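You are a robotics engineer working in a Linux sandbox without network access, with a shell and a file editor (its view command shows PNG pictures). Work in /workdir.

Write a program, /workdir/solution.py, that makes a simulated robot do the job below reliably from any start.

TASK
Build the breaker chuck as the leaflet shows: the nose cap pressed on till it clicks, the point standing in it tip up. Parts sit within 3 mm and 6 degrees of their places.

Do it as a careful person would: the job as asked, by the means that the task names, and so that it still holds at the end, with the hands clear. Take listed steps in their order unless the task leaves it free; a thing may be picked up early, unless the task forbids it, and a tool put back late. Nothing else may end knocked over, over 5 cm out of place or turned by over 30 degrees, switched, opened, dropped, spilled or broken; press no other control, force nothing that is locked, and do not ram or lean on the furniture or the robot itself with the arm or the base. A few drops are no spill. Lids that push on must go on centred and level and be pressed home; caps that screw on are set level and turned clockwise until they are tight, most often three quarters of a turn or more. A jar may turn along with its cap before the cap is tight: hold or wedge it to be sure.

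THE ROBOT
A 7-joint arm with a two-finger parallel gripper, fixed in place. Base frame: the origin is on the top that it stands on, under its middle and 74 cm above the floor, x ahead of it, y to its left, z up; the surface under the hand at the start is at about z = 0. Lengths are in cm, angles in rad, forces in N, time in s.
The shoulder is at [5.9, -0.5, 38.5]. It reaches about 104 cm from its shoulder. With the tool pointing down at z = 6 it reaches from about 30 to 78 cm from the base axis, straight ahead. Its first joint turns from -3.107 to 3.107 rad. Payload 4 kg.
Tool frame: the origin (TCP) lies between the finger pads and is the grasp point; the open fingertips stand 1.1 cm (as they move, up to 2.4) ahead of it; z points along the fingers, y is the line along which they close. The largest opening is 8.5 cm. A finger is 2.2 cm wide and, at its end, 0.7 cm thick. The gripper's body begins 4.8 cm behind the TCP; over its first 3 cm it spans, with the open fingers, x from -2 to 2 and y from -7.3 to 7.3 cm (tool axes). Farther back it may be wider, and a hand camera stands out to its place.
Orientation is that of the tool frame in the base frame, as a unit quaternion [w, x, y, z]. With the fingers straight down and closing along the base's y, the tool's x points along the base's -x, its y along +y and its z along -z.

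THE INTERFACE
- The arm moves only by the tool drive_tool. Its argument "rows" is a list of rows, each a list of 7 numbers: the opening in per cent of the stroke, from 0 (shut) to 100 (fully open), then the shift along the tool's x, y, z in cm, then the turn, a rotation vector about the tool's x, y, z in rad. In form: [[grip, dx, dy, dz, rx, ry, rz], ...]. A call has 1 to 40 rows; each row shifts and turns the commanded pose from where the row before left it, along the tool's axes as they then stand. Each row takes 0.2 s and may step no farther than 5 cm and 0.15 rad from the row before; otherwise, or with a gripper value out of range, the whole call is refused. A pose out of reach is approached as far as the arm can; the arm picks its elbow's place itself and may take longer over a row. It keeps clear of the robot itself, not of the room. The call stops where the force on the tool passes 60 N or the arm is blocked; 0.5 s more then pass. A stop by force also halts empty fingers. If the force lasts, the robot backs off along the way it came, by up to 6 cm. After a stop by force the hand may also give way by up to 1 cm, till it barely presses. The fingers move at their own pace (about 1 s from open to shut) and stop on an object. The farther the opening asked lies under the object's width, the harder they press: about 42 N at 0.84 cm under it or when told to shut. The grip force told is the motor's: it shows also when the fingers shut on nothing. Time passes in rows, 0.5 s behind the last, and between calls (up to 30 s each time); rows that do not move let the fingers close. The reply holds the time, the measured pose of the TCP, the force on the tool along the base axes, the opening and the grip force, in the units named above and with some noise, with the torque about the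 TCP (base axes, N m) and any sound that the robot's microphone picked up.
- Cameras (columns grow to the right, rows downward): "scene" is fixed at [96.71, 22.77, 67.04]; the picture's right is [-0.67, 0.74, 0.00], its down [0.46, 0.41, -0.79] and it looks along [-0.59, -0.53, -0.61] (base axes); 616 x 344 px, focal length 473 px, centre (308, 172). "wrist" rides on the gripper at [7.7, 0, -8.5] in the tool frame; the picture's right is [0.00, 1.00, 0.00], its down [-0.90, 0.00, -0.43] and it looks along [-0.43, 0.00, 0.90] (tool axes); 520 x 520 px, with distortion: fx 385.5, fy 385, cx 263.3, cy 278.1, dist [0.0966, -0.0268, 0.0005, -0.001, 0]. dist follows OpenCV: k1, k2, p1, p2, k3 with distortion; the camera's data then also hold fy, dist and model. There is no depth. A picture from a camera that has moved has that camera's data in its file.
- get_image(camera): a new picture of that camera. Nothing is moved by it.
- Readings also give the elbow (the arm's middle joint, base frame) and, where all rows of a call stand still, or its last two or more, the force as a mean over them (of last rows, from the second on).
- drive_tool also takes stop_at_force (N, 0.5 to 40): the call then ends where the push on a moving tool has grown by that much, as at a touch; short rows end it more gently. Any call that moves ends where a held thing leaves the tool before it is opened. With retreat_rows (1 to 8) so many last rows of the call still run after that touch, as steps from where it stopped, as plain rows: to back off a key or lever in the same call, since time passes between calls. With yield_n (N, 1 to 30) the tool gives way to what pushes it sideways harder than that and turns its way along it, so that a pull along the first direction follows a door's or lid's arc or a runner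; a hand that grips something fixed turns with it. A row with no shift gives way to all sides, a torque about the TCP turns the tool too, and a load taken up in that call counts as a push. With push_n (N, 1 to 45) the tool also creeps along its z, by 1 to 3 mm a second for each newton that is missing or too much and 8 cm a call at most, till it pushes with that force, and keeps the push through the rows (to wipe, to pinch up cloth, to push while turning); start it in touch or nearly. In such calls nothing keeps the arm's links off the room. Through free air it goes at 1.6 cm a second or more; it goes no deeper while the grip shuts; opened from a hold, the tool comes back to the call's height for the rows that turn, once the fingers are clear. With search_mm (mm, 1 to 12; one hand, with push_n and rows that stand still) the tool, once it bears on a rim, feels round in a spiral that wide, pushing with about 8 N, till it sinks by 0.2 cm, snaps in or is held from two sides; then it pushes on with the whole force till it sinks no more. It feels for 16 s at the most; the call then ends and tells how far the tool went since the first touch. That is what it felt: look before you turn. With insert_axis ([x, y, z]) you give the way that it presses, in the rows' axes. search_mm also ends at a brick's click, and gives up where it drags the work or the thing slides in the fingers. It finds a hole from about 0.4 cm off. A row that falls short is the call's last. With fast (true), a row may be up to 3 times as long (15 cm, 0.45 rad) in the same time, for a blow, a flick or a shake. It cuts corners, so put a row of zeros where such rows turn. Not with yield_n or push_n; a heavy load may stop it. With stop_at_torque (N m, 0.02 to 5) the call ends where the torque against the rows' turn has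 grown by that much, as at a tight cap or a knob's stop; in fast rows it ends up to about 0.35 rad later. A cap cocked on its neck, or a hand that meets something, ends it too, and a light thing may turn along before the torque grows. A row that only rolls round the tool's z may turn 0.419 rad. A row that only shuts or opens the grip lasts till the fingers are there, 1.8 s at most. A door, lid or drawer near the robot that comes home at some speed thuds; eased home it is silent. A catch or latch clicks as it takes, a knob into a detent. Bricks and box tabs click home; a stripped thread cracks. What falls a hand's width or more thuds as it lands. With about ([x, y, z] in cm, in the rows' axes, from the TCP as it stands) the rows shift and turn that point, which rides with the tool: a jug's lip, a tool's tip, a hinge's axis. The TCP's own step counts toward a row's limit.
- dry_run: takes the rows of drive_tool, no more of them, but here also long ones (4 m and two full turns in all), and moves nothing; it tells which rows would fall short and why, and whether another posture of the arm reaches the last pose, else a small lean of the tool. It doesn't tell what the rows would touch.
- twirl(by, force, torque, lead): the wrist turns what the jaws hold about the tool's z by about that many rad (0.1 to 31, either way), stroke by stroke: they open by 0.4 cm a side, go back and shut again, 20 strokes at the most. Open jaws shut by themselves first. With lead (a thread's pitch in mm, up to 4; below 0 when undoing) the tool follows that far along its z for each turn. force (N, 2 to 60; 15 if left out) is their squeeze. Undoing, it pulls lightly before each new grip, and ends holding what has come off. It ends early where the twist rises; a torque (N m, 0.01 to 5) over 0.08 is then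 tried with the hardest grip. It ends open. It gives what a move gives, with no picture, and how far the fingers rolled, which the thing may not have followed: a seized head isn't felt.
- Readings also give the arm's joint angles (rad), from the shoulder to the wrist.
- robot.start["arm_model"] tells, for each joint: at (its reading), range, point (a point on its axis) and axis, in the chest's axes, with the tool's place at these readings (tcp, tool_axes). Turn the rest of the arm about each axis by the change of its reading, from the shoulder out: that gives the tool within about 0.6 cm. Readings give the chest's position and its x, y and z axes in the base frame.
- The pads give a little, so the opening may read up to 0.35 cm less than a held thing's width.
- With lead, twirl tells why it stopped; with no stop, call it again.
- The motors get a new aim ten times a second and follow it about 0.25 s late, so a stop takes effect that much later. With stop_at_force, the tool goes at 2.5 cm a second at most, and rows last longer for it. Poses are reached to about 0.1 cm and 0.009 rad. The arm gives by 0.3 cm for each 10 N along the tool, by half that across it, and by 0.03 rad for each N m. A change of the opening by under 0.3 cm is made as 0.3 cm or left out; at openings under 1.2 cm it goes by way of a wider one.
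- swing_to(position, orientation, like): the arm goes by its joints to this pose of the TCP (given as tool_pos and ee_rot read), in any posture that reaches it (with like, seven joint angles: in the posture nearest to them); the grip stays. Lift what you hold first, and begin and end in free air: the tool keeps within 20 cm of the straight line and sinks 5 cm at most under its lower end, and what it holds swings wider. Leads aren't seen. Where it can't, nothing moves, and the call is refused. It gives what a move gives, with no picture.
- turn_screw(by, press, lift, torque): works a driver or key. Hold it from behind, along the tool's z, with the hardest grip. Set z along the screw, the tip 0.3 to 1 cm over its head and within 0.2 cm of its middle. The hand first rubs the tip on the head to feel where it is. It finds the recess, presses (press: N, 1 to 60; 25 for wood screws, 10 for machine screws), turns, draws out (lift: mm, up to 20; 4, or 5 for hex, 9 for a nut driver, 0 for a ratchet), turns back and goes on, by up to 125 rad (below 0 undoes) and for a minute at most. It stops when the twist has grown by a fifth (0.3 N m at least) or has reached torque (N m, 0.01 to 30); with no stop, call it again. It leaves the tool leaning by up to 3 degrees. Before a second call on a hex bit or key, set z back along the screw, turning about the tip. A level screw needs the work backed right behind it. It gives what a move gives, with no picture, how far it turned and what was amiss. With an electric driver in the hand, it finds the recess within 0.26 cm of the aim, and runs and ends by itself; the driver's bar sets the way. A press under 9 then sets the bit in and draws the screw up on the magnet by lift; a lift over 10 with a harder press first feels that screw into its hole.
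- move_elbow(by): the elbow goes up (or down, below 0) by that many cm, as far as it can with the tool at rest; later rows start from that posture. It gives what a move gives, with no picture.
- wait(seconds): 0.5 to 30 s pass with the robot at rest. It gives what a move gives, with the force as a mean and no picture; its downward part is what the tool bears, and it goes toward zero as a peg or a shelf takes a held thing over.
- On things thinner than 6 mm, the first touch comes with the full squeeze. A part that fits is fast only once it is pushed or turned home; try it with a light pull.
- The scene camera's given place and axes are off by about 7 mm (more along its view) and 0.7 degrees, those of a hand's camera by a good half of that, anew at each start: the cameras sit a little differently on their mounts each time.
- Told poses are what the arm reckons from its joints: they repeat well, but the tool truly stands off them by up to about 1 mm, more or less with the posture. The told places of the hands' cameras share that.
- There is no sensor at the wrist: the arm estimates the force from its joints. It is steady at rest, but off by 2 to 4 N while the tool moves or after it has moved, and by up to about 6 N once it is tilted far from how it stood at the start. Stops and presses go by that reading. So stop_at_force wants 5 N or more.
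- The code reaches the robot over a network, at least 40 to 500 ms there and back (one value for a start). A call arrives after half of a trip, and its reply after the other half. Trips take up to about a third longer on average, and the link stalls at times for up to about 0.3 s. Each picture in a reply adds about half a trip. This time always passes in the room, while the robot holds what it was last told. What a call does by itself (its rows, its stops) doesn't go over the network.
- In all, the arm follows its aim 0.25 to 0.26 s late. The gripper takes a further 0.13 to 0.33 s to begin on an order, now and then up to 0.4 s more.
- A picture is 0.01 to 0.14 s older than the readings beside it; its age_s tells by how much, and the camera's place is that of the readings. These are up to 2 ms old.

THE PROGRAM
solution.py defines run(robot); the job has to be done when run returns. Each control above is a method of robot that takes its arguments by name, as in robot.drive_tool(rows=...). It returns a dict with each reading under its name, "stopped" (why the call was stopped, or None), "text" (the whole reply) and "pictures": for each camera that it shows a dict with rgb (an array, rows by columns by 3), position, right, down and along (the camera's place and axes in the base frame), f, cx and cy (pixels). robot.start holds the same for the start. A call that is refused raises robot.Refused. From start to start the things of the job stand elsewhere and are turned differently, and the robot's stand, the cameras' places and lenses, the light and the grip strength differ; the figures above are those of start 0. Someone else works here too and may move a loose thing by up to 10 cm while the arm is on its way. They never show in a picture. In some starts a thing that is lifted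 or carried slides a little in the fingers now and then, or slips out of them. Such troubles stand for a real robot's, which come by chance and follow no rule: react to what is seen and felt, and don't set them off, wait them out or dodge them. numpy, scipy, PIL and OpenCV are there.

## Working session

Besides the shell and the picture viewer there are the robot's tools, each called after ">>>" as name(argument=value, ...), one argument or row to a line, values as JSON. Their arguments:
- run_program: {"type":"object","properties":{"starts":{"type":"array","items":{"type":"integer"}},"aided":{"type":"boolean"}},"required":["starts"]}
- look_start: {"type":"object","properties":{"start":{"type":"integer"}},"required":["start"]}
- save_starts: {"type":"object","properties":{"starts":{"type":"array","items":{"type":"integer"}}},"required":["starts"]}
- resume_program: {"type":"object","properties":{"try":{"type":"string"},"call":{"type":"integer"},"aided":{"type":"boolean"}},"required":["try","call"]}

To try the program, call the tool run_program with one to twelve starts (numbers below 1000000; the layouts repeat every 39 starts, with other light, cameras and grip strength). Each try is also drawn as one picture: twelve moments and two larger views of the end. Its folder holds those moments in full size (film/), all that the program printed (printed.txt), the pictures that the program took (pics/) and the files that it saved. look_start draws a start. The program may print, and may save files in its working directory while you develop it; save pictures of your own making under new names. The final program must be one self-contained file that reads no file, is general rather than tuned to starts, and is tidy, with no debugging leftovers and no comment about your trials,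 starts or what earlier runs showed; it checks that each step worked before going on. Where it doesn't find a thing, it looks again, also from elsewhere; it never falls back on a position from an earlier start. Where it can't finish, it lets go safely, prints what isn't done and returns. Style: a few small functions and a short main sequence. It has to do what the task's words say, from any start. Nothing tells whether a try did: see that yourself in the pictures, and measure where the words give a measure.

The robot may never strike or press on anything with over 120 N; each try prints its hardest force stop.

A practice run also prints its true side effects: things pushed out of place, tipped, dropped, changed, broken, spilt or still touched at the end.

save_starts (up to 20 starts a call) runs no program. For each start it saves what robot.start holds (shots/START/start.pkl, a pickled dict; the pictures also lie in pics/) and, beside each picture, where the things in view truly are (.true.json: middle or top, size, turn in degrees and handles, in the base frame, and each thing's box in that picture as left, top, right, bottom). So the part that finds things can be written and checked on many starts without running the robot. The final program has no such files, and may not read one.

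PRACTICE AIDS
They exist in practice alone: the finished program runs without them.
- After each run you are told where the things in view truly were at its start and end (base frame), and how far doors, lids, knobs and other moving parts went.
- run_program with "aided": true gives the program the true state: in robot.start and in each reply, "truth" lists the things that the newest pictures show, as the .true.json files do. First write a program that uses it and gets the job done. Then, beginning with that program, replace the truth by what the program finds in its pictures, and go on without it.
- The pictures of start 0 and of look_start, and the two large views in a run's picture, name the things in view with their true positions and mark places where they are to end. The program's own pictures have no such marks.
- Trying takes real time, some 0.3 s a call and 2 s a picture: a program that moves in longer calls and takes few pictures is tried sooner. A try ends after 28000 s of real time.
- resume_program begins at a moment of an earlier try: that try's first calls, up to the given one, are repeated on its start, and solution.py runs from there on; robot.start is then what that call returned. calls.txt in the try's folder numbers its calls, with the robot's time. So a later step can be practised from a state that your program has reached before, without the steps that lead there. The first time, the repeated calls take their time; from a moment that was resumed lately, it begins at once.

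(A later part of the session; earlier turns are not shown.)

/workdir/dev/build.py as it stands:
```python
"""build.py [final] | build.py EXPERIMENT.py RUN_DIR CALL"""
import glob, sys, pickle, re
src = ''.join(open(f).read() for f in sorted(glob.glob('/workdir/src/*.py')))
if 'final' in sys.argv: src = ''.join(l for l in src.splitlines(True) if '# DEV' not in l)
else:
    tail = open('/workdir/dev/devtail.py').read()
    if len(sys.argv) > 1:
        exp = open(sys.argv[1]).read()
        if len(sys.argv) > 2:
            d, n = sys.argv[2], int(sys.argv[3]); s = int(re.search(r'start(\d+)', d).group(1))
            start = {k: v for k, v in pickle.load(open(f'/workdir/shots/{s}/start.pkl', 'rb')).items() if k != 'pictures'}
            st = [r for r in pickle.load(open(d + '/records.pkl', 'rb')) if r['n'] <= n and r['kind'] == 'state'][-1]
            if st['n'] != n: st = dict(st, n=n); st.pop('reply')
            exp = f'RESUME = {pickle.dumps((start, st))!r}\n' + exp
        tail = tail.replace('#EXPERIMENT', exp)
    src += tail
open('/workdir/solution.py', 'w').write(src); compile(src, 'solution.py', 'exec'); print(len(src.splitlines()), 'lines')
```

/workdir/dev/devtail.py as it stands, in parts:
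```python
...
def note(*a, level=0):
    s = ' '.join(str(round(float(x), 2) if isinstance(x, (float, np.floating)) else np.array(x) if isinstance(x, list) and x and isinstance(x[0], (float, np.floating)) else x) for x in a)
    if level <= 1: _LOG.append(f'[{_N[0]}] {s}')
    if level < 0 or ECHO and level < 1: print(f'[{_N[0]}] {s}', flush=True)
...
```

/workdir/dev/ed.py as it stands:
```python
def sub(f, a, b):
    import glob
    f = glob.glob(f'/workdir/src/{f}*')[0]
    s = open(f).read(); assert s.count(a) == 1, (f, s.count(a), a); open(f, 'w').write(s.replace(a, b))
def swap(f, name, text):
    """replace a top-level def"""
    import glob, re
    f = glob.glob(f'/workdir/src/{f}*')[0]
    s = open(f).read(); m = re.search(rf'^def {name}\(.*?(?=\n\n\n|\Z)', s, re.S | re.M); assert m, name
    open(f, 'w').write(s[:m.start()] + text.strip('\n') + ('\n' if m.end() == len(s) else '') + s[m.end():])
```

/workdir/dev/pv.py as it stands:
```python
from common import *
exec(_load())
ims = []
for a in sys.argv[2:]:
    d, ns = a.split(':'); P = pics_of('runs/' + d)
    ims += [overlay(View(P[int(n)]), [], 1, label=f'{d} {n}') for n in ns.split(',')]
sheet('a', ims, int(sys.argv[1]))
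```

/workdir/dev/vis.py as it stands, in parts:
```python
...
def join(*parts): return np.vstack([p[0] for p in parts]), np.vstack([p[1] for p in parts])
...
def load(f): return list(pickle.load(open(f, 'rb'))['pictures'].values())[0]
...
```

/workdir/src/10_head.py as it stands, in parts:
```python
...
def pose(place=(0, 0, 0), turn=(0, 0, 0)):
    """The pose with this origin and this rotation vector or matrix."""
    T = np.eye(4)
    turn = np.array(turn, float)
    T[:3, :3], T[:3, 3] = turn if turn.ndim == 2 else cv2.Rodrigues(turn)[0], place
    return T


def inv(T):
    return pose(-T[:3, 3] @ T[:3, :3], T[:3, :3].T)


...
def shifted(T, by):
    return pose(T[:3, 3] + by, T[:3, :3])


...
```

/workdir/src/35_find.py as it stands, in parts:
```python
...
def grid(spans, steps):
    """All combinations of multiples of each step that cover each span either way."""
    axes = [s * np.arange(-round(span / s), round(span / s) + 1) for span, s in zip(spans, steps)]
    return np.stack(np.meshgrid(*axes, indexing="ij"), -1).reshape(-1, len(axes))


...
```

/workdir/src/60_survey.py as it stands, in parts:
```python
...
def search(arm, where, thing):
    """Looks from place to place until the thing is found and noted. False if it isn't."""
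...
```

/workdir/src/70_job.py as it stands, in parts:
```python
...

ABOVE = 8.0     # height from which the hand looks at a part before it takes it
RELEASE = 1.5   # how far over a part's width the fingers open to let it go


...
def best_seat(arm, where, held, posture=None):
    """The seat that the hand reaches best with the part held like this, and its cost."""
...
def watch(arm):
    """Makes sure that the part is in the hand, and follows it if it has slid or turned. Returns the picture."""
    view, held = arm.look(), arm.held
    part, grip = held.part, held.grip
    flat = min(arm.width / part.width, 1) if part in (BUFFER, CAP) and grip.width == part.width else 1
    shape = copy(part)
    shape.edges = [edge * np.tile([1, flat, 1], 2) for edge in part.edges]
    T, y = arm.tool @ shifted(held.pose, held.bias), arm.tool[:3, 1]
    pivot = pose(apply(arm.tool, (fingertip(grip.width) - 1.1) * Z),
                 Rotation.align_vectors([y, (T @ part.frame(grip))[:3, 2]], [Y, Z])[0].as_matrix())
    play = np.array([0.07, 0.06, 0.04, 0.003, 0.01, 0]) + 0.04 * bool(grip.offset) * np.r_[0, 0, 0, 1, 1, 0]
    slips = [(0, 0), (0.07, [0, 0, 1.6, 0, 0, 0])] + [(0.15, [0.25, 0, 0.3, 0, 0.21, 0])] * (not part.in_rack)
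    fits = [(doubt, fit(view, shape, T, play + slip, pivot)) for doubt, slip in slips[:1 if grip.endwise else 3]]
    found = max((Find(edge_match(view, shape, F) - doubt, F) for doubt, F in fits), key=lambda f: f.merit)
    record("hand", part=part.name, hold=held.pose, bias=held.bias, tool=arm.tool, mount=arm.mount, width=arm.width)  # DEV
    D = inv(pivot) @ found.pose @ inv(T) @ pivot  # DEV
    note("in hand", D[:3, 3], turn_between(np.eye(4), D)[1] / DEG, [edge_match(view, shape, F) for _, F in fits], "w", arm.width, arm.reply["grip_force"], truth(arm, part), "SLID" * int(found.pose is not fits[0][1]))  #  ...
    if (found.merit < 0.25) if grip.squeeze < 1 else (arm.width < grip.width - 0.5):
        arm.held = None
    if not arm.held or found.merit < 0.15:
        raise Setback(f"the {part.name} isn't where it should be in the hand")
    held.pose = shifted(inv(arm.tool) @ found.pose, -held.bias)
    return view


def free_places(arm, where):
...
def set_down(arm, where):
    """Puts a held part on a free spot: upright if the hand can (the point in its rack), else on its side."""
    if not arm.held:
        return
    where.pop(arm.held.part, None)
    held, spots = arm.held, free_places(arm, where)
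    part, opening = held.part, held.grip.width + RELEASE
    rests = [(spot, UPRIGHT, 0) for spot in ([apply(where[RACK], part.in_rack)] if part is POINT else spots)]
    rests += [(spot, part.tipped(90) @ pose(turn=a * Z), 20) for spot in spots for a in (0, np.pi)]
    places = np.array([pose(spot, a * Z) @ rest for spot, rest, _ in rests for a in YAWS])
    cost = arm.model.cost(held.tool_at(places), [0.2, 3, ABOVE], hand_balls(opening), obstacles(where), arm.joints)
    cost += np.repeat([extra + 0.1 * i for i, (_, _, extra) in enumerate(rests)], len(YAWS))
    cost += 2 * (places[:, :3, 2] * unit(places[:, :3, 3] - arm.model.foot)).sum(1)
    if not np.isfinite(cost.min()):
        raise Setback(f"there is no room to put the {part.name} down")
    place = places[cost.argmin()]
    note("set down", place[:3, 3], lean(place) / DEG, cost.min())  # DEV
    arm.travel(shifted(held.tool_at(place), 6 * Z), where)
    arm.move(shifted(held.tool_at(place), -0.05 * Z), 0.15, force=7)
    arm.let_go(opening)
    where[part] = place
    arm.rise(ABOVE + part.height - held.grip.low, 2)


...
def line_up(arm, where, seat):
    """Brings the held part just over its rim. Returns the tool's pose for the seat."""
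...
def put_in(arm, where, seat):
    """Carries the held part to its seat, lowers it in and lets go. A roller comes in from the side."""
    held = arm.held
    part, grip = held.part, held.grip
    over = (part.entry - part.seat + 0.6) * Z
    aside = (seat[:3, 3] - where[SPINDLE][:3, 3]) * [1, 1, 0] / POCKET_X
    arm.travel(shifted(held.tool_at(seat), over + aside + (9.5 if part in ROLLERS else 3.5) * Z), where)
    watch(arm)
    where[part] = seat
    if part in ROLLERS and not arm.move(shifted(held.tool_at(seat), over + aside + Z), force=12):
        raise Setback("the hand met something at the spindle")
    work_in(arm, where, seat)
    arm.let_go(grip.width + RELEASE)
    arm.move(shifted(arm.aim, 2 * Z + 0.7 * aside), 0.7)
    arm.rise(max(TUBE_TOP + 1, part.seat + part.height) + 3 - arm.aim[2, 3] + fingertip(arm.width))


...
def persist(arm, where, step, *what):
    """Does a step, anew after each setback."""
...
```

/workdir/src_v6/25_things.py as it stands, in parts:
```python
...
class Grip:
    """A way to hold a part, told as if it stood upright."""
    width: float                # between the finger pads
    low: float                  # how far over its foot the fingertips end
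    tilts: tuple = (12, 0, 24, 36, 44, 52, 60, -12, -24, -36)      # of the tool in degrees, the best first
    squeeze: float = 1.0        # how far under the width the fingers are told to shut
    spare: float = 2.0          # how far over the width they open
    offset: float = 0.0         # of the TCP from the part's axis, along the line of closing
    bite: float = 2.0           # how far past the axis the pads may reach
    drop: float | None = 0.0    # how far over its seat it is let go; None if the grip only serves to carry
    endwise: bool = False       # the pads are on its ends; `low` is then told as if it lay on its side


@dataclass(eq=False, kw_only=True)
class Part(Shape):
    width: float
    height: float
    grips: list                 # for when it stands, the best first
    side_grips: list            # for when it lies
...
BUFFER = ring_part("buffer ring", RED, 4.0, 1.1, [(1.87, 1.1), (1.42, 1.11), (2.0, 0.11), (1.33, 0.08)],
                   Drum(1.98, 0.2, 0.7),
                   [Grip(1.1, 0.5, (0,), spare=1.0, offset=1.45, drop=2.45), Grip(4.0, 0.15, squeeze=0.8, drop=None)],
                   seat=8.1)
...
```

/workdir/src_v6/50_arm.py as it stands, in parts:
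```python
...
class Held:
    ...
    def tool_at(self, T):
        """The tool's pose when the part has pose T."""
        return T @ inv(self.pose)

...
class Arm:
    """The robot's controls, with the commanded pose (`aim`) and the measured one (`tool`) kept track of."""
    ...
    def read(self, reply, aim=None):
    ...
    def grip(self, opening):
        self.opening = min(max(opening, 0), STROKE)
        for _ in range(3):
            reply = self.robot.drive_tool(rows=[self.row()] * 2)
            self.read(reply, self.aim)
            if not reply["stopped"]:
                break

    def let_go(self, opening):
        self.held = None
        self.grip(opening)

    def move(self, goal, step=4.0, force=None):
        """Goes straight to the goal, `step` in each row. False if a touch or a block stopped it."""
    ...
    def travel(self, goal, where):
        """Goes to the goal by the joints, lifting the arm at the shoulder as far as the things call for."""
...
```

```bash
cd /workdir && cat > dev/k8.py <<'E'
import glob,re,sys,pickle,numpy as np
np.set_printoptions(precision=2,suppress=True,linewidth=200)
rows=[]
for f in sorted(glob.glob('/workdir/runs/02[0-7]_start*/log.txt')):
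    R=[r for r in pickle.load(open(f.replace('log.txt','records.pkl'),'rb')) if r['kind']=='hand' and r['part']=='buffer ring']
    part=None; pushes=[]; lu=None
    for l in open(f):
        m=re.match(r'\[\d+\] plan (.*?) \[',l)
        if m: part=m.group(1)
        if part!='buffer ring': continue
        m=re.match(r'\[(\d+)\] push \[(.*?)\] \[(.*?)\] (\S+) (\w+)',l)
        if m: pushes.append((int(m.group(1)),np.array(m.group(2).split(),float)))
        m=re.match(r'\[(\d+)\] line up \[(.*?)\] spindle \[(.*?)\]',l)
        if m and not pushes: lu=np.array(m.group(3).split(),float)
    if not pushes: continue
    n,p=pushes[0]; r=[r for r in R if r['n']<=n][-1]; A=r['tool'][:3,:3]
    last=[q for m,q in pushes if m<=n+1][-1]
    h=r['hold']; tilt=np.degrees((r['tool']@h)[:3,2]@A)[:2]
    rows.append(np.r_[p[2],last[2],(last@A)[:2],h[:3,3],tilt,r['bias'],(lu@A)[:2],r['width']])
rows=np.array(rows); rows=rows[np.argsort(rows[:,0])]
print('first last | lateral xy | hold xyz | tilt | bias | spindle corr | w')
print(rows); print(np.corrcoef(rows.T)[0])
E
python dev/k8.py; awk '/plan buffer/{f=1} f{print; n++} n>24{exit}' runs/027_start78/log.txt | cut -c1-170
```

```text
first last | lateral xy | hold xyz | tilt | bias | spindle corr | w
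[[-0.12 -0.12 -0.1  -0.   -0.1  -1.46  2.91 -0.04  1.18 -0.04 -0.01  0.05  0.02  0.03  1.08]
 [-0.11 -0.11  0.01  0.02 -0.11 -1.37  2.95  0.59  0.17 -0.14 -0.03  0.18 -0.06  0.01  1.08]
 [-0.08 -0.08 -0.03  0.03 -0.11 -1.39  2.95  0.87 -0.26 -0.12 -0.02  0.16 -0.   -0.01  1.08]
 [-0.07 -0.07  0.01  0.01 -0.12 -1.44  2.91  0.05  1.05 -0.14 -0.03  0.18 -0.08  0.05  1.12]
 [-0.07 -0.07 -0.02  0.04 -0.08 -1.4   2.86 -1.73  4.05 -0.18 -0.04  0.24  0.   -0.02  1.09]
 [-0.07 -0.07 -0.01  0.04 -0.12 -1.38  2.94  0.28  0.85 -0.13 -0.03  0.19 -0.01 -0.02  1.12]
 [-0.06 -0.06 -0.03  0.02 -0.11 -1.44  2.89  0.42  2.02 -0.07 -0.01  0.09 -0.03  0.03  1.12]
 [-0.06 -0.06 -0.03 -0.04 -0.06 -1.47  2.92  0.57  1.16 -0.08 -0.01  0.11 -0.02 -0.05  1.08]
 [-0.06 -0.06 -0.    0.01  0.06 -1.39  2.96  0.05 -0.31 -0.04 -0.01  0.06  0.05  0.06  1.09]
 [-0.06 -0.06 -0.01  0.04 -0.09 -1.44  2.94  0.42  0.3  -0.12 -0.02  0.16  0.01  0.06  1.09]
 [-0.06 -0.06 -0.    0.05 -0.11 -1.43  2.93  1.09  0.8  -0.02 -0.    0.02 -0.07  0.01  1.07]
 [-0.05 -0.05 -0.05 -0.02 -0.07 -1.41  2.91 -0.58  2.31 -0.11 -0.02  0.15 -0.03 -0.03  1.12]
 [-0.05 -0.05  0.01 -0.01 -0.07 -1.5   2.9   0.06  1.96 -0.13 -0.02  0.18 -0.05 -0.    1.08]
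 [-0.05 -0.05  0.01  0.01 -0.08 -1.36  2.93  0.34  0.54 -0.14 -0.03  0.19 -0.    0.02  1.08]
 [-0.05 -0.05  0.04  0.02 -0.13 -1.44  2.93  1.19  0.96 -0.15 -0.03  0.21 -0.09 -0.01  1.13]
 [-0.05 -0.05  0.01  0.03 -0.12 -1.4   2.91 -0.59  1.35 -0.08 -0.01  0.1  -0.04  0.01  1.08]
 [-0.05 -0.05  0.   -0.   -0.06 -1.43  2.87 -1.77  2.9  -0.11 -0.02  0.14 -0.05  0.01  1.16]
 [-0.04 -0.04  0.01  0.02 -0.03 -1.42  2.96  1.31 -0.08 -0.09 -0.01  0.12 -0.09 -0.01  1.09]
 [-0.04 -0.04 -0.03 -0.01 -0.1  -1.44  2.9  -1.02  1.67 -0.06 -0.01  0.08 -0.05 -0.01  1.08]
 [-0.04 -0.04 -0.03  0.01 -0.   -1.41  2.94 -0.53  0.64 -0.11 -0.02  0.15 -0.04  0.03  1.09]
 [-0.03 -0.03 -0.01 -0.   -0.05 -1.4   2.9  -0.91  1.5  -0.07 -0.01  0.09 -0.    0.    1.12]
 [-0.03 -0.03 -0.01 -0.01 -0.02 -1.39  2.9  -1.97  1.76 -0.1  -0.01  0.14 -0.03  0.1   1.08]
 [-0.02 -0.02 -0.06  0.02 -0.18 -1.49  2.88  1.11  2.49 -0.   -0.    0.   -0.08  0.    1.13]
 [ 0.    0.   -0.02 -0.06 -0.11 -1.41  2.89 -0.76  1.72 -0.1  -0.02  0.13 -0.09  0.02  1.09]
 [ 0.    0.    0.02  0.02 -0.14 -1.38  2.94  1.38  0.68 -0.02 -0.    0.03 -0.06  0.03  1.12]
 [ 0.    0.   -0.03 -0.04 -0.13 -1.41  2.95 -0.4   0.11 -0.07 -0.01  0.09 -0.11  0.02  1.12]
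 [ 0.01  0.01 -0.05 -0.03 -0.09 -1.4   2.9  -0.62  2.29 -0.03 -0.    0.04 -0.09  0.03  1.16]
 [ 0.02  0.02  0.    0.   -0.04 -1.43  2.93  0.4   0.08 -0.06 -0.01  0.07  0.02 -0.04  1.09]
 [ 0.02  0.02 -0.   -0.03 -0.07 -1.38  2.9  -1.55  1.81 -0.06 -0.01  0.08 -0.    0.02  1.07]
 [ 0.02  0.02  0.03 -0.   -0.11 -1.49  2.87 -1.89  2.98 -0.06 -0.01  0.08 -0.09 -0.01  1.12]
 [ 0.04  0.04 -0.1   0.03 -0.22 -1.47  2.92  1.56  0.91  0.06  0.01 -0.08 -0.02  0.01  1.09]
 [ 0.05  0.05 -0.06  0.05 -0.08 -1.43  2.91 -1.27  1.62 -0.02 -0.    0.03  0.04 -0.01  1.06]
 [ 0.05  0.05 -0.04  0.05 -0.08 -1.47  2.84 -1.54  3.7  -0.07 -0.02  0.09 -0.14  0.03  1.08]
 [ 0.08  0.08  0.    0.03 -0.07 -1.42  2.85 -3.06  3.96 -0.12 -0.02  0.17 -0.05  0.06  1.16]
 [ 0.15  0.15 -0.02  0.01 -0.1  -1.43  2.85 -2.83  3.56 -0.04 -0.01  0.05 -0.04  0.01  1.11]
 [ 0.16 -0.   -0.05 -0.01 -0.04 -1.5   2.9  -0.99  2.4   0.02  0.   -0.03  0.07  0.04  1.08]
 [ 0.19 -0.03 -0.07  0.   -0.06 -1.44  2.91 -0.35  1.92 -0.07 -0.01  0.09  0.04 -0.    1.09]
 [ 0.2   0.2  -0.01  0.06 -0.07 -1.4   2.89 -2.3   2.51 -0.09 -0.02  0.13 -0.02 -0.03  1.12]
 [ 0.21  0.21 -0.    0.03 -0.1  -1.48  2.85 -1.11  3.61 -0.   -0.    0.   -0.01  0.07  1.11]
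 [ 0.22 -0.05 -0.02  0.03 -0.15 -1.39  2.94  0.59  0.47 -0.04 -0.01  0.05 -0.05 -0.05  1.1 ]
 [ 0.22  0.21  0.05 -0.02 -0.07 -1.38  2.9  -1.98  2.21 -0.08 -0.01  0.11  0.05  0.07  1.08]
 [ 0.23  0.23  0.   -0.01 -0.11 -1.4   2.97  1.38 -0.38  0.01  0.   -0.01 -0.06  0.02  1.09]
 [ 0.23 -0.04 -0.04 -0.    0.02 -1.42  2.91 -0.54  1.4  -0.11 -0.02  0.16  0.01 -0.03  1.08]
 [ 0.23  0.25  0.03  0.01 -0.11 -1.47  2.95  1.39  0.46 -0.   -0.    0.   -0.06 -0.03  1.12]
 [ 0.24  0.24 -0.04  0.01 -0.09 -1.39  2.96  0.33 -0.06 -0.06 -0.01  0.08  0.    0.02  1.06]
 [ 0.25  0.25  0.07  0.02 -0.09 -1.44  2.85 -0.67  3.56 -0.13 -0.02  0.18 -0.07  0.04  1.07]
 [ 0.25 -0.09 -0.02  0.06 -0.08 -1.42  2.95 -0.6   0.6   0.03  0.01 -0.03 -0.02 -0.03  1.13]
 [ 0.26  0.24 -0.   -0.04 -0.09 -1.44  2.95 -0.08 -0.19  0.05  0.01 -0.07  0.01 -0.    1.12]
 [ 0.26  0.26 -0.01  0.02 -0.13 -1.46  2.93  0.18  0.29  0.01  0.   -0.01 -0.02 -0.01  1.09]
 [ 0.27  0.27 -0.1   0.03 -0.13 -1.45  2.81 -1.57  5.02 -0.08 -0.01  0.1   0.09  0.03  1.15]
 [ 0.27  0.07 -0.    0.02 -0.18 -1.4   2.88  0.42  2.24 -0.02 -0.    0.03 -0.1   0.03  1.12]
 [ 0.28  0.08 -0.04  0.02 -0.12 -1.49  2.84 -1.48  3.39 -0.01 -0.    0.02 -0.1   0.01  1.12]
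 [ 0.28  0.27 -0.03  0.08 -0.11 -1.45  2.87 -1.97  2.85 -0.04 -0.01  0.05  0.01 -0.07  1.12]
 [ 0.28  0.27  0.   -0.   -0.18 -1.48  2.9   0.6   1.45 -0.03 -0.01  0.04 -0.06 -0.06  1.09]
 [ 0.28  0.27 -0.01  0.   -0.24 -1.5   2.88  0.61  1.84  0.08  0.02 -0.11 -0.09 -0.01  1.08]
 [ 0.29  0.29  0.03 -0.03 -0.08 -1.42  2.95  1.14 -0.32 -0.06 -0.01  0.09 -0.04 -0.01  1.08]
 [ 0.29  0.28  0.01 -0.04 -0.05 -1.39  2.97  0.79 -0.65  0.01  0.   -0.01  0.01  0.06  1.08]
 [ 0.29  0.27 -0.    0.02 -0.13 -1.42  2.87 -1.24  3.25 -0.06 -0.01  0.08 -0.03  0.04  1.09]
 [ 0.29  0.29  0.03  0.01 -0.22 -1.46  2.93  1.98  0.31 -0.03 -0.    0.04 -0.08 -0.02  1.08]
 [ 0.31  0.31 -0.02 -0.03 -0.07 -1.35  2.95  0.93 -0.3  -0.07 -0.01  0.09  0.03 -0.    1.12]
 [ 0.31  0.27  0.06  0.06 -0.16 -1.46  2.94  1.59  0.45 -0.11 -0.02  0.16 -0.03 -0.05  1.08]
 [ 0.32  0.04 -0.01  0.03 -0.22 -1.48  2.85  0.88  0.74  0.02  0.   -0.03 -0.06 -0.02  1.08]
 [ 0.37  0.29  0.    0.06 -0.17 -1.42  2.92  0.22  0.68  0.11  0.02 -0.14  0.04  0.02  1.15]
 [ 0.37  0.37  0.02 -0.   -0.14 -1.43  2.93  0.06  0.61 -0.01 -0.    0.01  0.04  0.01  1.15]
 [ 0.39  0.37 -0.03  0.05 -0.12 -1.42  2.8  -0.86  2.47 -0.09 -0.02  0.14  0.04  0.05  1.09]]
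[ 1.    0.86  0.17  0.11 -0.34 -0.14 -0.16  0.04  0.03  0.5   0.48 -0.49  0.21 -0.13  0.07]
[122] plan buffer ring [ 28.78 -37.92   0.  ] lean 0.0 cost 3.35 tilt 0.0 yaw -90.0
[123] travel [ 27.33 -37.92  10.95] cost 0.0 lifts 0.0 0.0 1 q [-1.06  0.74  0.    1.9   0.    0.5  -0.51]
[125] close buffer ring 0.9 [ 28.79 -37.74  -0.  ] 0.0 [0.9 0.4]
[125] plan buffer ring [ 28.79 -37.74  -0.  ] lean 0.0 cost 2.97 tilt 0.0 yaw -90.0
[129] between [0.05 0.01 0.05] 0.73 
[130] gripped 1.16 21.8 off [0.04 0.02 0.01]
[133] in hand [ 0.1   0.11 -0.01] 0.27 [0.66 0.67 0.67] w 1.16 21.6  
[133] travel [ 49.45 -20.47  18.05] cost 0.31 lifts 0.0 0.15 2 q [-0.42  0.68  0.    1.68  0.04  0.81 -0.5 ]
[136] in hand [ 0.01  0.01 -0.01] 0.35 [0.76 0.74 0.74] w 1.16 21.3  
[138] in hand [ 0. -0. -0.] 0.19 [0.77 0.75 0.75] w 1.16 21.9  
[138] line up [0.01 0.01 0.03] spindle [-0.08  0.05 -0.02] aim off [-0.04  0.01 -0.03] [ 0.03 -0.29 -0.05]
[140] push [-0.01  0.06  0.01] [-1.8  1.6  2.9] 1.16 True
[143] look [ 50.39 -19.58   8.65] [-75. -25.   1.] 0.27
[144] travel [ 53.38 -30.73  22.45] cost 0.0 lifts 0.0 0.0 1 q [-0.71  1.05  0.    0.8  -0.24  1.65 -0.58]
[146] 
[146] check buffer ring 0.13 [0.19]
[147] travel [ 50.39 -19.58  17.96] cost 0.0 lifts 0.0 0.0 1 q [-0.42  0.68  0.    1.68  0.    0.78 -1.  ]
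[150] STOP stopped in row 40: the force on the tool changed by as much as was asked; the commanded pose now lies on the r
[150] press buffer ring 8.31 [2.5 1.9 1.1] 3.16  
[151] travel [ 50.39 -19.58  17.96] cost 0.0 lifts 0.0 0.0 2 q [-0.42  0.68  0.    1.68  0.    0.78  0.57]
[155] STOP stopped in row 28: the force on the tool changed by as much as was asked; the commanded pose now lies on the r
[155] press buffer ring 10.01 [2.2 0.6 1.9] 3.25  
[156] look [ 50.39 -19.58   8.65] [-45. -15.   1.] 0.24
[157] travel [ 56.74 -25.92  24.25] cost 0.0 lifts 0.0 0.0 1 q [-0.51  0.96  0.    0.89 -0.07  1.55 -0.26]
[159] 
```

```bash
cd /workdir && awk '/plan buffer/{f=1} f{n++} n>25{print} n>50{exit}' runs/027_start78/log.txt | cut -c1-150; cd dev && python pv.py 3 027_start78:138,146,159 2>&1 | tail -2; cd ..; python - <<'E'
import glob,re,numpy as np
v=[]
for f in sorted(glob.glob('/workdir/runs/02[0-4]_start*/log.txt')):
    part=None
    for l in open(f):
        m=re.match(r'\[\d+\] plan (.*?) \[',l)
        if m: part=m.group(1)
        m=re.search(r'in hand .* w 1\.[01].* in tool \[(.*?)\]',l)
        if m and part=='buffer ring': v.append(np.array(m.group(1).split(),float))
v=np.array(v); print(len(v),v.mean(0),v.std(0))
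E
```

```text
[159] check buffer ring 0.13 [0.14]
[159] look [ 50.39 -19.58   8.65] [ 60. -25.   1.] 0.24
[159] travel [56.17 -9.58 22.45] cost 0.0 lifts 0.0 0.0 1 q [0.03 0.81 0.   1.34 0.39 1.26 0.85]
[161] 
[161] check buffer ring 0.09 [0.08]
[161] look [56.19 -9.59  0.  ] [-15.  25.   1.] 0.13
[161] travel [53.23 -8.8  29.07] cost 0.0 lifts 0.0 0.0 1 q [-0.16  0.29  0.    2.03  0.12  0.38 -0.2 ]
[163] spot buffer ring 0.39 [41.75 10.26  2.  ] 90.0
[163] look [ 64.39 -19.58   0.  ] [-15.  25.   1.] 0.11
[163] travel [ 61.51 -18.81  39.07] cost 0.0 lifts 0.0 0.0 1 q [-0.35  0.39  0.    1.52 -0.05  0.8   0.11]
[165] spot buffer ring 0.42 [48.44  3.34  2.  ] 90.0
[166] spot buffer ring 0.48 [ 25.91 -10.98   2.  ] 90.0
[166] look [43.39 -7.45  0.  ] [-15.  25.   1.] 0.19
[166] travel [40.51 -6.68 39.07] cost 0.0 lifts 0.0 0.0 1 q [-0.15 -0.16  0.    2.15  0.07  0.71 -0.15]
[168] refresh grip sleeve 0.67 [ 26.99 -14.44   0.  ] [0.42 0.35 0.  ] 0
[168] spot buffer ring 0.41 [34.18 11.71  2.  ] 90.0
[168] look [ 43.39 -31.7    0.  ] [-45.  25.   1.] 0.12
[168] travel [ 41.28 -29.6   39.07] cost 0.0 lifts 0.0 0.0 1 q [-0.67  0.11  0.    1.9   0.08  0.71 -0.17]
[170] refresh grip sleeve 0.81 [ 27.04 -14.51   0.  ] [ 0.05 -0.07  0.  ] 0
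[170] refresh nose cap 0.85 [ 29.21 -28.18   0.  ] [0.02 0.14 0.  ] 0
[170] spot buffer ring 0.53 [ 65.05 -24.22   2.  ] 90.0
[170] look [ 78.39 -19.58   0.  ] [-15.  25.   1.] 0.1
[170] travel [ 75.51 -18.81  39.07] cost 0.0 lifts 0.0 0.0 1 q [-0.27  0.72  0.    0.95 -0.    1.04  0.01]
[172] spot buffer ring 0.44 [60.31  4.92  2.  ] 90.0
[172] look [64.39  4.67  0.  ] [ 0. 25.  1.] 0.12
[172] travel [61.41  4.67 39.07] cost 0.0 lifts 0.0 0.0 1 q [ 0.11  0.32  0.    1.62  0.06  0.77 -0.14]
                                                                             ~~~^^^
ValueError: invalid literal for int() with base 10: 'runs/027_start78'
77 [-0.00558442 -1.42064935  2.34623377] [0.0523101  0.17500529 0.07730928]
```

```bash
cd /workdir && python - <<'E'
exec(open('/workdir/dev/ed.py').read())
sub('70', """    held.pose = shifted(inv(arm.tool) @ found.pose, -held.bias)
""", """    held.pose = shifted(inv(arm.tool) @ found.pose, -held.bias)
    if grip.offset:
        held.pose[0, 3] = 0     # the finger in its bore centres the ring
""")
sub('70', """RELEASE = 1.5   # how far over a part's width the fingers open to let it go
""", "")
sub('70', "ABOVE = 8.0     # height", "ABOVE = 8.0     # height")
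sub('70', "held.grip.width + RELEASE", "held.grip.release")
sub('70', "arm.let_go(grip.width + RELEASE)", "arm.let_go(grip.release)")
sub('25', '''if it lay on its side

''', '''if it lay on its side

    @property
    def release(self):
        """The opening that lets go."""
        return self.width + min(self.spare, 1.5)

''')
E
cat > dev/x8.py <<'E'
def run(robot):
    arm, where = Arm(robot), {}
    persist(arm, where, survey)
    persist(arm, where, take, BUFFER)
    seat, cost = best_seat(arm, where, arm.held, arm.joints)
    held = arm.held; over = (BUFFER.entry - BUFFER.seat + 0.6) * Z
    arm.travel(shifted(held.tool_at(seat), over + 3.5 * Z), where); watch(arm)
    tool = line_up(arm, where, seat)
    G = grid([0.16, 0.16], [0.08, 0.08])
    for dx, dy in G[np.argsort(np.hypot(*G.T), kind='stable')][:21]:
        t = shifted(tool, tool[:3, :2] @ [dx, dy] * [1, 1, 0])
        arm.move(shifted(t, over), 0.3)
        ok = arm.move(shifted(t, (held.grip.drop - 0.1) * Z), 0.2, force=7)
        note("probe", dx, dy, arm.tool[2, 3] - t[2, 3] - held.grip.drop, *((arm.tool[:3, 3] - tool[:3, 3]) * [1, 1, 0] @ tool[:3, :2]), arm.reply["ft_force"][2], ok)
        arm.move(shifted(t, over), 0.3)
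    watch(arm)
    set_down(arm, where)
E
python dev/build.py dev/x8.py; python dev/pv.py 3 027_start78:138,146,159
```

```text
1564 lines
```

View /workdir/view/a.png

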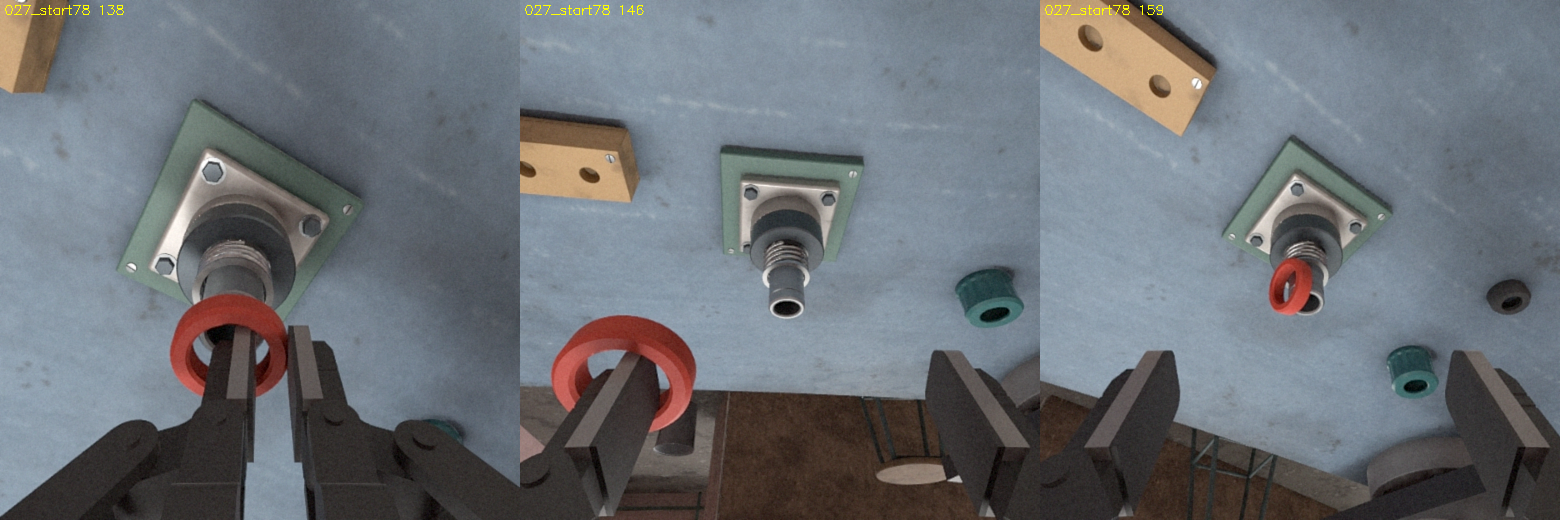

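>>> run_program(
  starts=[146,14,37,41,53,69,78,21],
  aided=true,
)

```text
start 146: the program ran to its end; ended at 214 s after 111 calls; force stops 0; side effects: none; picture: runs/034_start146/film.png
truly, at the start (base frame, cm): locking roller middle [35.3, 30.6, 3.4], turned 9.0 degrees; locking roller middle [39.5, 31.3, 3.4], turned 9.0 degrees; locking ring middle [73.3, 23.2, 1.1], turned -99.0 degrees; coil spring middle [84.4, 46.0, 1.2], turned 87.0 degrees; buffer ring middle [72.2, 33.4, 0.6], turned 169.0 degrees; grip sleeve middle [43.2, 40.3, 2.0], turned 42.0 degrees; short breaker point middle [30.8, 29.9, 8.4], turned 9.0 degrees; rubber nose cap middle [25.5, 21.6, 0.9], turned -108.0 degrees; chuck leaflet middle [55.8, 60.0, 13.3], turned 0.0 degrees
truly, at the end (base frame, cm): locking roller middle [35.3, 30.6, 3.4], turned 9.0 degrees; locking roller middle [39.5, 31.3, 3.4], turned 9.0 degrees; locking ring middle [73.3, 23.2, 1.1], turned -99.0 degrees; coil spring middle [84.4, 46.0, 1.2], turned 87.0 degrees; buffer ring middle [56.9, 10.8, 0.6], turned 13.0 degrees; grip sleeve middle [43.2, 40.3, 2.0], turned 42.0 degrees; short breaker point middle [30.8, 29.9, 8.4], turned 9.0 degrees
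calls 111 cpu 15

start 14: the program ran to its end; ended at 201 s after 107 calls; force stops 0; side effects: none; picture: runs/034_start14/film.png
truly, at the start (base frame, cm): locking roller middle [29.5, 31.3, 3.4], turned 9.0 degrees; locking ring middle [56.8, 28.0, 1.1], turned 62.0 degrees; coil spring middle [65.0, 43.3, 1.2], turned 148.0 degrees; buffer ring middle [53.3, 38.6, 0.6], turned 163.0 degrees; grip sleeve middle [76.0, 45.4, 2.0], turned -102.0 degrees; short breaker point middle [20.8, 29.9, 8.4], turned 9.0 degrees; rubber nose cap middle [25.5, 38.6, 0.9], turned 6.0 degrees
truly, at the end (base frame, cm): locking roller middle [29.5, 31.3, 3.4], turned 9.0 degrees; locking ring middle [56.8, 28.0, 1.1], turned 62.0 degrees; coil spring middle [65.0, 43.3, 1.2], turned 148.0 degrees; buffer ring middle [50.2, 9.5, 0.6], turned 155.0 degrees; grip sleeve middle [76.0, 45.4, 2.0], turned -102.0 degrees; short breaker point middle [20.8, 29.9, 8.4], turned 9.0 degrees; rubber nose cap middle [25.5, 38.6, 0.9], turned 6.0 degrees
calls 107 cpu 15

start 37: the program ran to its end; ended at 172 s after 105 calls; force stops 0; side effects: ch buffer is still touched; picture: runs/034_start37/film.png
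truly, at the start (base frame, cm): locking roller middle [35.3, 35.6, 3.4], turned 9.0 degrees; locking roller middle [39.5, 36.3, 3.4], turned 9.0 degrees; locking ring middle [71.0, 39.7, 1.1], turned -176.0 degrees; coil spring middle [75.0, 23.4, 1.2], turned 170.0 degrees; buffer ring middle [66.9, 28.6, 0.6], turned -128.0 degrees; grip sleeve middle [85.0, 39.7, 2.0], turned -60.0 degrees; short breaker point middle [30.8, 34.9, 8.4], turned 9.0 degrees; rubber nose cap middle [35.0, 42.1, 0.9], turned -153.0 degrees; chuck leaflet middle [53.9, 61.9, 13.3], turned 18.0 degrees
truly, at the end (base frame, cm): locking roller middle [35.3, 35.6, 3.4], turned 9.0 degrees; locking roller middle [39.5, 36.3, 3.4], turned 9.0 degrees; locking ring middle [71.0, 39.7, 1.1], turned -176.0 degrees; coil spring middle [75.0, 23.4, 1.2], turned 170.0 degrees; buffer ring middle [61.4, 18.1, 9.2], turned -143.0 degrees; short breaker point middle [30.8, 34.9, 8.4], turned 9.0 degrees; rubber nose cap middle [35.0, 42.1, 0.9], turned -153.0 degrees; chuck leaflet middle [53.9, 61.9, 13.3], turned 18.0 degrees
calls 105 cpu 15

start 41: the program ran to its end; ended at 184 s after 108 calls; force stops 0; side effects: none; picture: runs/034_start41/film.png
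truly, at the start (base frame, cm): locking ring middle [53.7, 42.7, 1.1], turned 55.0 degrees; coil spring middle [41.1, 47.7, 1.2], turned -110.0 degrees; buffer ring middle [31.3, 18.8, 0.6], turned 144.0 degrees; grip sleeve middle [57.9, 23.2, 2.0], turned 80.0 degrees; short breaker point middle [20.8, 34.9, 8.4], turned 9.0 degrees; rubber nose cap middle [63.2, 36.8, 0.9], turned 131.0 degrees; chuck leaflet middle [46.9, 63.7, 13.3], turned -5.0 degrees
truly, at the end (base frame, cm): locking ring middle [53.7, 42.7, 1.1], turned 55.0 degrees; coil spring middle [41.1, 47.7, 1.2], turned -110.0 degrees; buffer ring middle [50.2, 9.2, 0.6], turned 123.0 degrees; grip sleeve middle [57.9, 23.2, 2.0], turned 80.0 degrees; short breaker point middle [20.8, 34.9, 8.4], turned 9.0 degrees; rubber nose cap middle [63.2, 36.8, 0.9], turned 131.0 degrees
calls 108 cpu 15

start 53: the program ran to its end; ended at 81 s after 35 calls; force stops 0; side effects: none; picture: runs/034_start53/film.png
truly, at the start (base frame, cm): locking ring middle [56.8, 28.0, 1.1], turned 62.0 degrees; coil spring middle [65.0, 43.3, 1.2], turned 148.0 degrees; buffer ring middle [53.3, 38.6, 0.6], turned 163.0 degrees; grip sleeve middle [76.0, 45.4, 2.0], turned -102.0 degrees; short breaker point middle [20.8, 29.9, 8.4], turned 9.0 degrees; rubber nose cap middle [25.5, 38.6, 0.9], turned 6.0 degrees
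truly, at the end (base frame, cm): locking ring middle [56.8, 28.0, 1.1], turned 62.0 degrees; coil spring middle [65.0, 43.3, 1.2], turned 148.0 degrees; buffer ring middle [47.7, 41.8, 0.6], turned -131.0 degrees; grip sleeve middle [76.0, 45.4, 2.0], turned -102.0 degrees; short breaker point middle [20.8, 29.9, 8.4], turned 9.0 degrees; rubber nose cap middle [25.5, 38.6, 0.9], turned 6.0 degrees; chuck leaflet middle [31.6, 59.0, 13.3], turned 17.0 degrees
[35] Traceback (most recent call last):
  File "solution.py", line 1561, in run
    try: _run(_Spy(robot))
         ~~~~^^^^^^^^^^^^^
  File "solution.py", line 1545, in run
    arm.travel(shifted(held.tool_at(seat), over + 3.5 * Z), where); watch(arm)
    ~~~~~~~~~~^^^^^^^^^^^^^^^^^^^^^^^^^^^^^^^^^^^^^^^^^^^^^^^^^^^^
  File "solution.py", line 875, in travel
    self.swing(q, self.model.forward(q[None])[0][0])
    ~~~~~~~~~~^^^^^^^^^^^^^^^^^^^^^^^^^^^^^^^^^^^^^^
  File "solution.py", line 850, in swing
    self.read(reply, goal)
    ~~~~~~~~~^^^^^^^^^^^^^
  File "solution.py", line 812, in read
    raise Setback(f"the {self.held.part.name} slipped in the fingers")
<run_path>.Setback: the buffer ring slipped in the fingers

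calls 35 cpu 12

start 69: the program ran to its end; ended at 183 s after 106 calls; force stops 0; side effects: none; picture: runs/034_start69/film.png
truly, at the start (base frame, cm): locking roller middle [35.3, 35.6, 3.4], turned 9.0 degrees; locking roller middle [39.5, 36.3, 3.4], turned 9.0 degrees; locking ring middle [70.1, 41.6, 1.1], turned -43.0 degrees; coil spring middle [45.5, 43.2, 1.2], turned -45.0 degrees; buffer ring middle [61.4, 44.6, 0.6], turned 26.0 degrees; grip sleeve middle [62.2, 22.8, 2.0], turned -170.0 degrees; short breaker point middle [30.8, 34.9, 8.4], turned 9.0 degrees; rubber nose cap middle [53.0, 22.6, 0.9], turned 42.0 degrees; circuit board middle [-10.4, 38.5, 0.7], turned 12.0 degrees; battery cover middle [-10.7, 27.3, 2.1], turned 9.0 degrees
truly, at the end (base frame, cm): locking ring middle [70.1, 41.6, 1.1], turned -43.0 degrees; coil spring middle [45.5, 43.2, 1.2], turned -45.0 degrees; buffer ring middle [57.6, 5.4, 0.6], turned -15.0 degrees; grip sleeve middle [62.2, 22.8, 2.0], turned -170.0 degrees; short breaker point middle [30.8, 34.9, 8.4], turned 9.0 degrees; rubber nose cap middle [53.0, 22.6, 0.9], turned 42.0 degrees
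calls 106 cpu 15

start 78: the program ran to its end; ended at 176 s after 106 calls; force stops 0; side effects: none; picture: runs/034_start78/film.png
truly, at the start (base frame, cm): locking roller middle [69.7, -20.6, 3.4], turned -171.0 degrees; locking roller middle [65.5, -21.3, 3.4], turned -171.0 degrees; locking ring middle [48.7, -32.3, 1.1], turned -19.0 degrees; coil spring middle [18.8, -28.6, 1.2], turned -153.0 degrees; buffer ring middle [28.8, -37.9, 0.6], turned -36.0 degrees; grip sleeve middle [27.1, -14.5, 2.0], turned -75.0 degrees; short breaker point middle [74.2, -19.9, 8.4], turned -171.0 degrees; rubber nose cap middle [29.3, -28.2, 0.9], turned -6.0 degrees
truly, at the end (base frame, cm): locking roller middle [69.7, -20.6, 3.4], turned -171.0 degrees; locking roller middle [65.5, -21.3, 3.4], turned -171.0 degrees; locking ring middle [48.7, -32.3, 1.1], turned -19.0 degrees; coil spring middle [18.8, -28.6, 1.2], turned -153.0 degrees; buffer ring middle [64.6, -6.3, 0.6], turned -5.0 degrees; grip sleeve middle [27.1, -14.5, 2.0], turned -75.0 degrees; short breaker point middle [74.2, -19.9, 8.4], turned -171.0 degrees; rubber nose cap middle [29.3, -28.2, 0.9], turned -6.0 degrees
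calls 106 cpu 14

start 21: the program ran to its end; ended at 219 s after 125 calls; force stops 0; side effects: none; picture: runs/034_start21/film.png
truly, at the start (base frame, cm): locking roller middle [35.3, 30.6, 3.4], turned 9.0 degrees; locking roller middle [39.5, 31.3, 3.4], turned 9.0 degrees; locking ring middle [35.0, 39.6, 1.1], turned 33.0 degrees; coil spring middle [74.8, 22.3, 1.2], turned 86.0 degrees; buffer ring middle [45.6, 33.7, 0.6], turned -49.0 degrees; grip sleeve middle [88.0, 34.4, 2.0], turned 139.0 degrees; short breaker point middle [30.8, 29.9, 8.4], turned 9.0 degrees; rubber nose cap middle [56.5, 16.7, 0.9], turned -127.0 degrees; chuck leaflet middle [44.3, 59.6, 13.3], turned 5.0 degrees
truly, at the end (base frame, cm): locking ring middle [35.0, 39.6, 1.1], turned 33.0 degrees; coil spring middle [74.8, 22.3, 1.2], turned 86.0 degrees; buffer ring middle [50.9, 4.7, 0.6], turned -85.0 degrees; grip sleeve middle [88.0, 34.4, 2.0], turned 139.0 degrees; short breaker point middle [30.8, 29.9, 8.4], turned 9.0 degrees; rubber nose cap middle [56.5, 16.7, 0.9], turned -127.0 degrees
[29] SETBACK the buffer ring isn't between the fingers TRUE [45.4, 40.5, 0.6] tilt 0 in tool [ 3.45 -7.5   2.3 ]
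Trying again: the buffer ring isn't between the fingers.
calls 125 cpu 20
```

```bash
cd /workdir && cat > dev/k9.py <<'E'
import glob,re,sys,numpy as np
np.set_printoptions(precision=2,suppress=True,linewidth=200)
blocks=[]
for f in sorted(glob.glob(f'/workdir/runs/{sys.argv[1]}_start*/log.txt')):
    M=np.full((5,5),np.nan)
    for l in open(f):
        if ' probe ' in l:
            v=l.split()[2:]; M[int(round(float(v[0])/0.08))+2,int(round(float(v[1])/0.08))+2]=float(v[2])
    if np.isfinite(M).any(): blocks.append((f.split('/')[-2],M))
    print(f.split('/')[-2],[l.strip()[:150] for l in open(f) if 'in hand' in l][-2:])
for i in range(0,len(blocks),4):
    print('   '.join(f'{n:30s}' for n,_ in blocks[i:i+4]))
    for r in range(5): print('   '.join(''.join('      ' if np.isnan(x) else f'{x:6.2f}' for x in M[r]) for _,M in blocks[i:i+4]))
E
python dev/k9.py 034
```

```text
034_start14 ['[37] in hand [ 0.11 -0.01  0.01] 0.39 [0.82 0.84 0.84] w 1.12 25.0 TRUE [44.5, 29.6, 12.1] tilt 0 in tool [ 0.02 -1.36  2.39]', '[102] in hand [0.11 0.01 0.01] 0.54 [0.82 0.82 0.82] w 1.12 24.5 TRUE [44.1, 29.6, 12.1] tilt 1 in tool [-0.01 -1.44  2.39]']
034_start146 ['[41] in hand [ 0.03  0.01 -0.  ] 0.15 [0.72 0.73 0.74] w 1.12 43.4 TRUE [54.4, 29.5, 12.0] tilt 2 in tool [-0.03 -1.46  2.29]', '[106] in hand [ 0.03 -0.   -0.  ] 1.08 [0.75 0.76 0.76] w 1.12 43.9 TRUE [54.1, 29.7, 12.0] tilt 2 in tool [-0.06 -1.5   2.27]']
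034_start21 ['[55] in hand [ 0.14 -0.01  0.01] 0.23 [0.76 0.75 0.76] w 1.08 40.1 TRUE [54.5, 29.6, 12.0] tilt 2 in tool [-0.01 -1.47  2.42]', '[120] in hand [0.13 0.01 0.01] 0.3 [0.76 0.75 0.76] w 1.08 40.0 TRUE [54.0, 29.2, 12.1] tilt 1 in tool [-0.03 -1.46  2.37]']
034_start37 ['[35] in hand [0.12 0.   0.01] 0.54 [0.81 0.81 0.81] w 1.16 23.8 TRUE [54.6, 34.6, 12.1] tilt 1 in tool [ 0.03 -1.44  2.33]', '[100] in hand [ 0.11 -0.    0.  ] 0.18 [0.8 0.8 0.8] w 1.16 23.8 TRUE [54.5, 34.3, 12.1] tilt 1 in tool [ 0.03 -1.5   2.32]']
034_start41 ['[38] in hand [0.11 0.01 0.  ] 0.64 [0.78 0.78 0.78] w 1.07 32.5 TRUE [44.5, 34.6, 12.1] tilt 1 in tool [ 0.09 -1.48  2.4 ]', '[103] in hand [ 0.08 -0.   -0.  ] -0.12 [0.8 0.8 0.8] w 1.07 33.0 TRUE [45.0, 34.2, 12.1] tilt 1 in tool [ 0.02 -1.42  2.38]']
034_start53 ['[33] in hand [0.13 0.04 0.15] 0.7 [0.7  0.83 0.84] w 1.12 22.4 TRUE [53.3, 38.7, 8.7] tilt 1 in tool [ 0.02 -1.35  2.33] SLID']
034_start69 ['[36] in hand [ 0.1 -0.   0. ] 0.24 [0.71 0.71 0.71] w 1.09 43.0 TRUE [54.5, 34.6, 12.2] tilt 2 in tool [ 0.03 -1.39  2.45]', '[101] in hand [0.04 0.01 0.  ] -2.49 [0.72 0.72 0.71] w 1.09 43.1 TRUE [54.7, 34.8, 12.2] tilt 3 in tool [ 0.06 -1.39  2.43]']
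034_start78 ['[36] in hand [ 0.03 -0.    0.01] -0.39 [0.72 0.73 0.73] w 1.08 21.7 TRUE [50.3, -19.6, 12.2] tilt 1 in tool [-0.01 -1.44  2.31]', '[101] in hand [ 0.04 -0.01  0.01] 0.27 [0.68 0.7  0.7 ] w 1.08 21.6 TRUE [50.2, -19.5, 12.1] tilt 1 in tool [-0.07 -1.4   2.35]']
034_start14                      034_start146                     034_start21                      034_start37                   
        0.45  0.45  0.45                 0.15  0.17  0.42                 0.51  0.51  0.52                 0.45  0.41  0.43      
  0.43  0.45  0.25  0.43  0.44     0.17  0.15  0.16  0.15  0.66     0.47  0.14 -0.06  0.52  0.49     0.44  0.45  0.07  0.44  0.44
  0.41  0.00  0.22 -0.01  0.41     0.17  0.13  0.14  0.14  0.65    -0.02 -0.04 -0.04  0.29  0.50     0.43  0.23  0.05  0.25  0.41
  0.44  0.00  0.00  0.43  0.43     0.66  0.18  0.16  0.64  0.65     0.49 -0.05  0.05  0.50  0.49     0.45  0.24  0.07  0.29  0.43
        0.41  0.17  0.42                 0.66  0.65  0.65                 0.50  0.52  0.51                 0.44  0.26  0.43      
034_start41                      034_start69                      034_start78                   
        0.47  0.45  0.46                 0.51  0.31  0.39                 0.43  0.35  0.27      
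  0.25 -0.01 -0.02  0.31  0.47     0.51  0.34 -0.06  0.00 -0.08     0.44  0.29  0.16  0.21  0.01
 -0.00  0.01 -0.00  0.35  0.47     0.45  0.29 -0.07 -0.02  0.32     0.44  0.03  0.04  0.04  0.03
  0.47  0.31  0.33  0.45  0.46     0.52  0.46  0.34  0.25  0.33     0.45  0.27  0.08  0.22  0.04
        0.45  0.48  0.47                 0.52  0.50  0.44                 0.46  0.44  0.44      
```

```bash
cd /workdir && python - <<'E'
import cv2
im=cv2.imread('runs/034_start37/film.png'); cv2.imwrite('view/a.png',im[600:])
E
```

```text
(no output)
```

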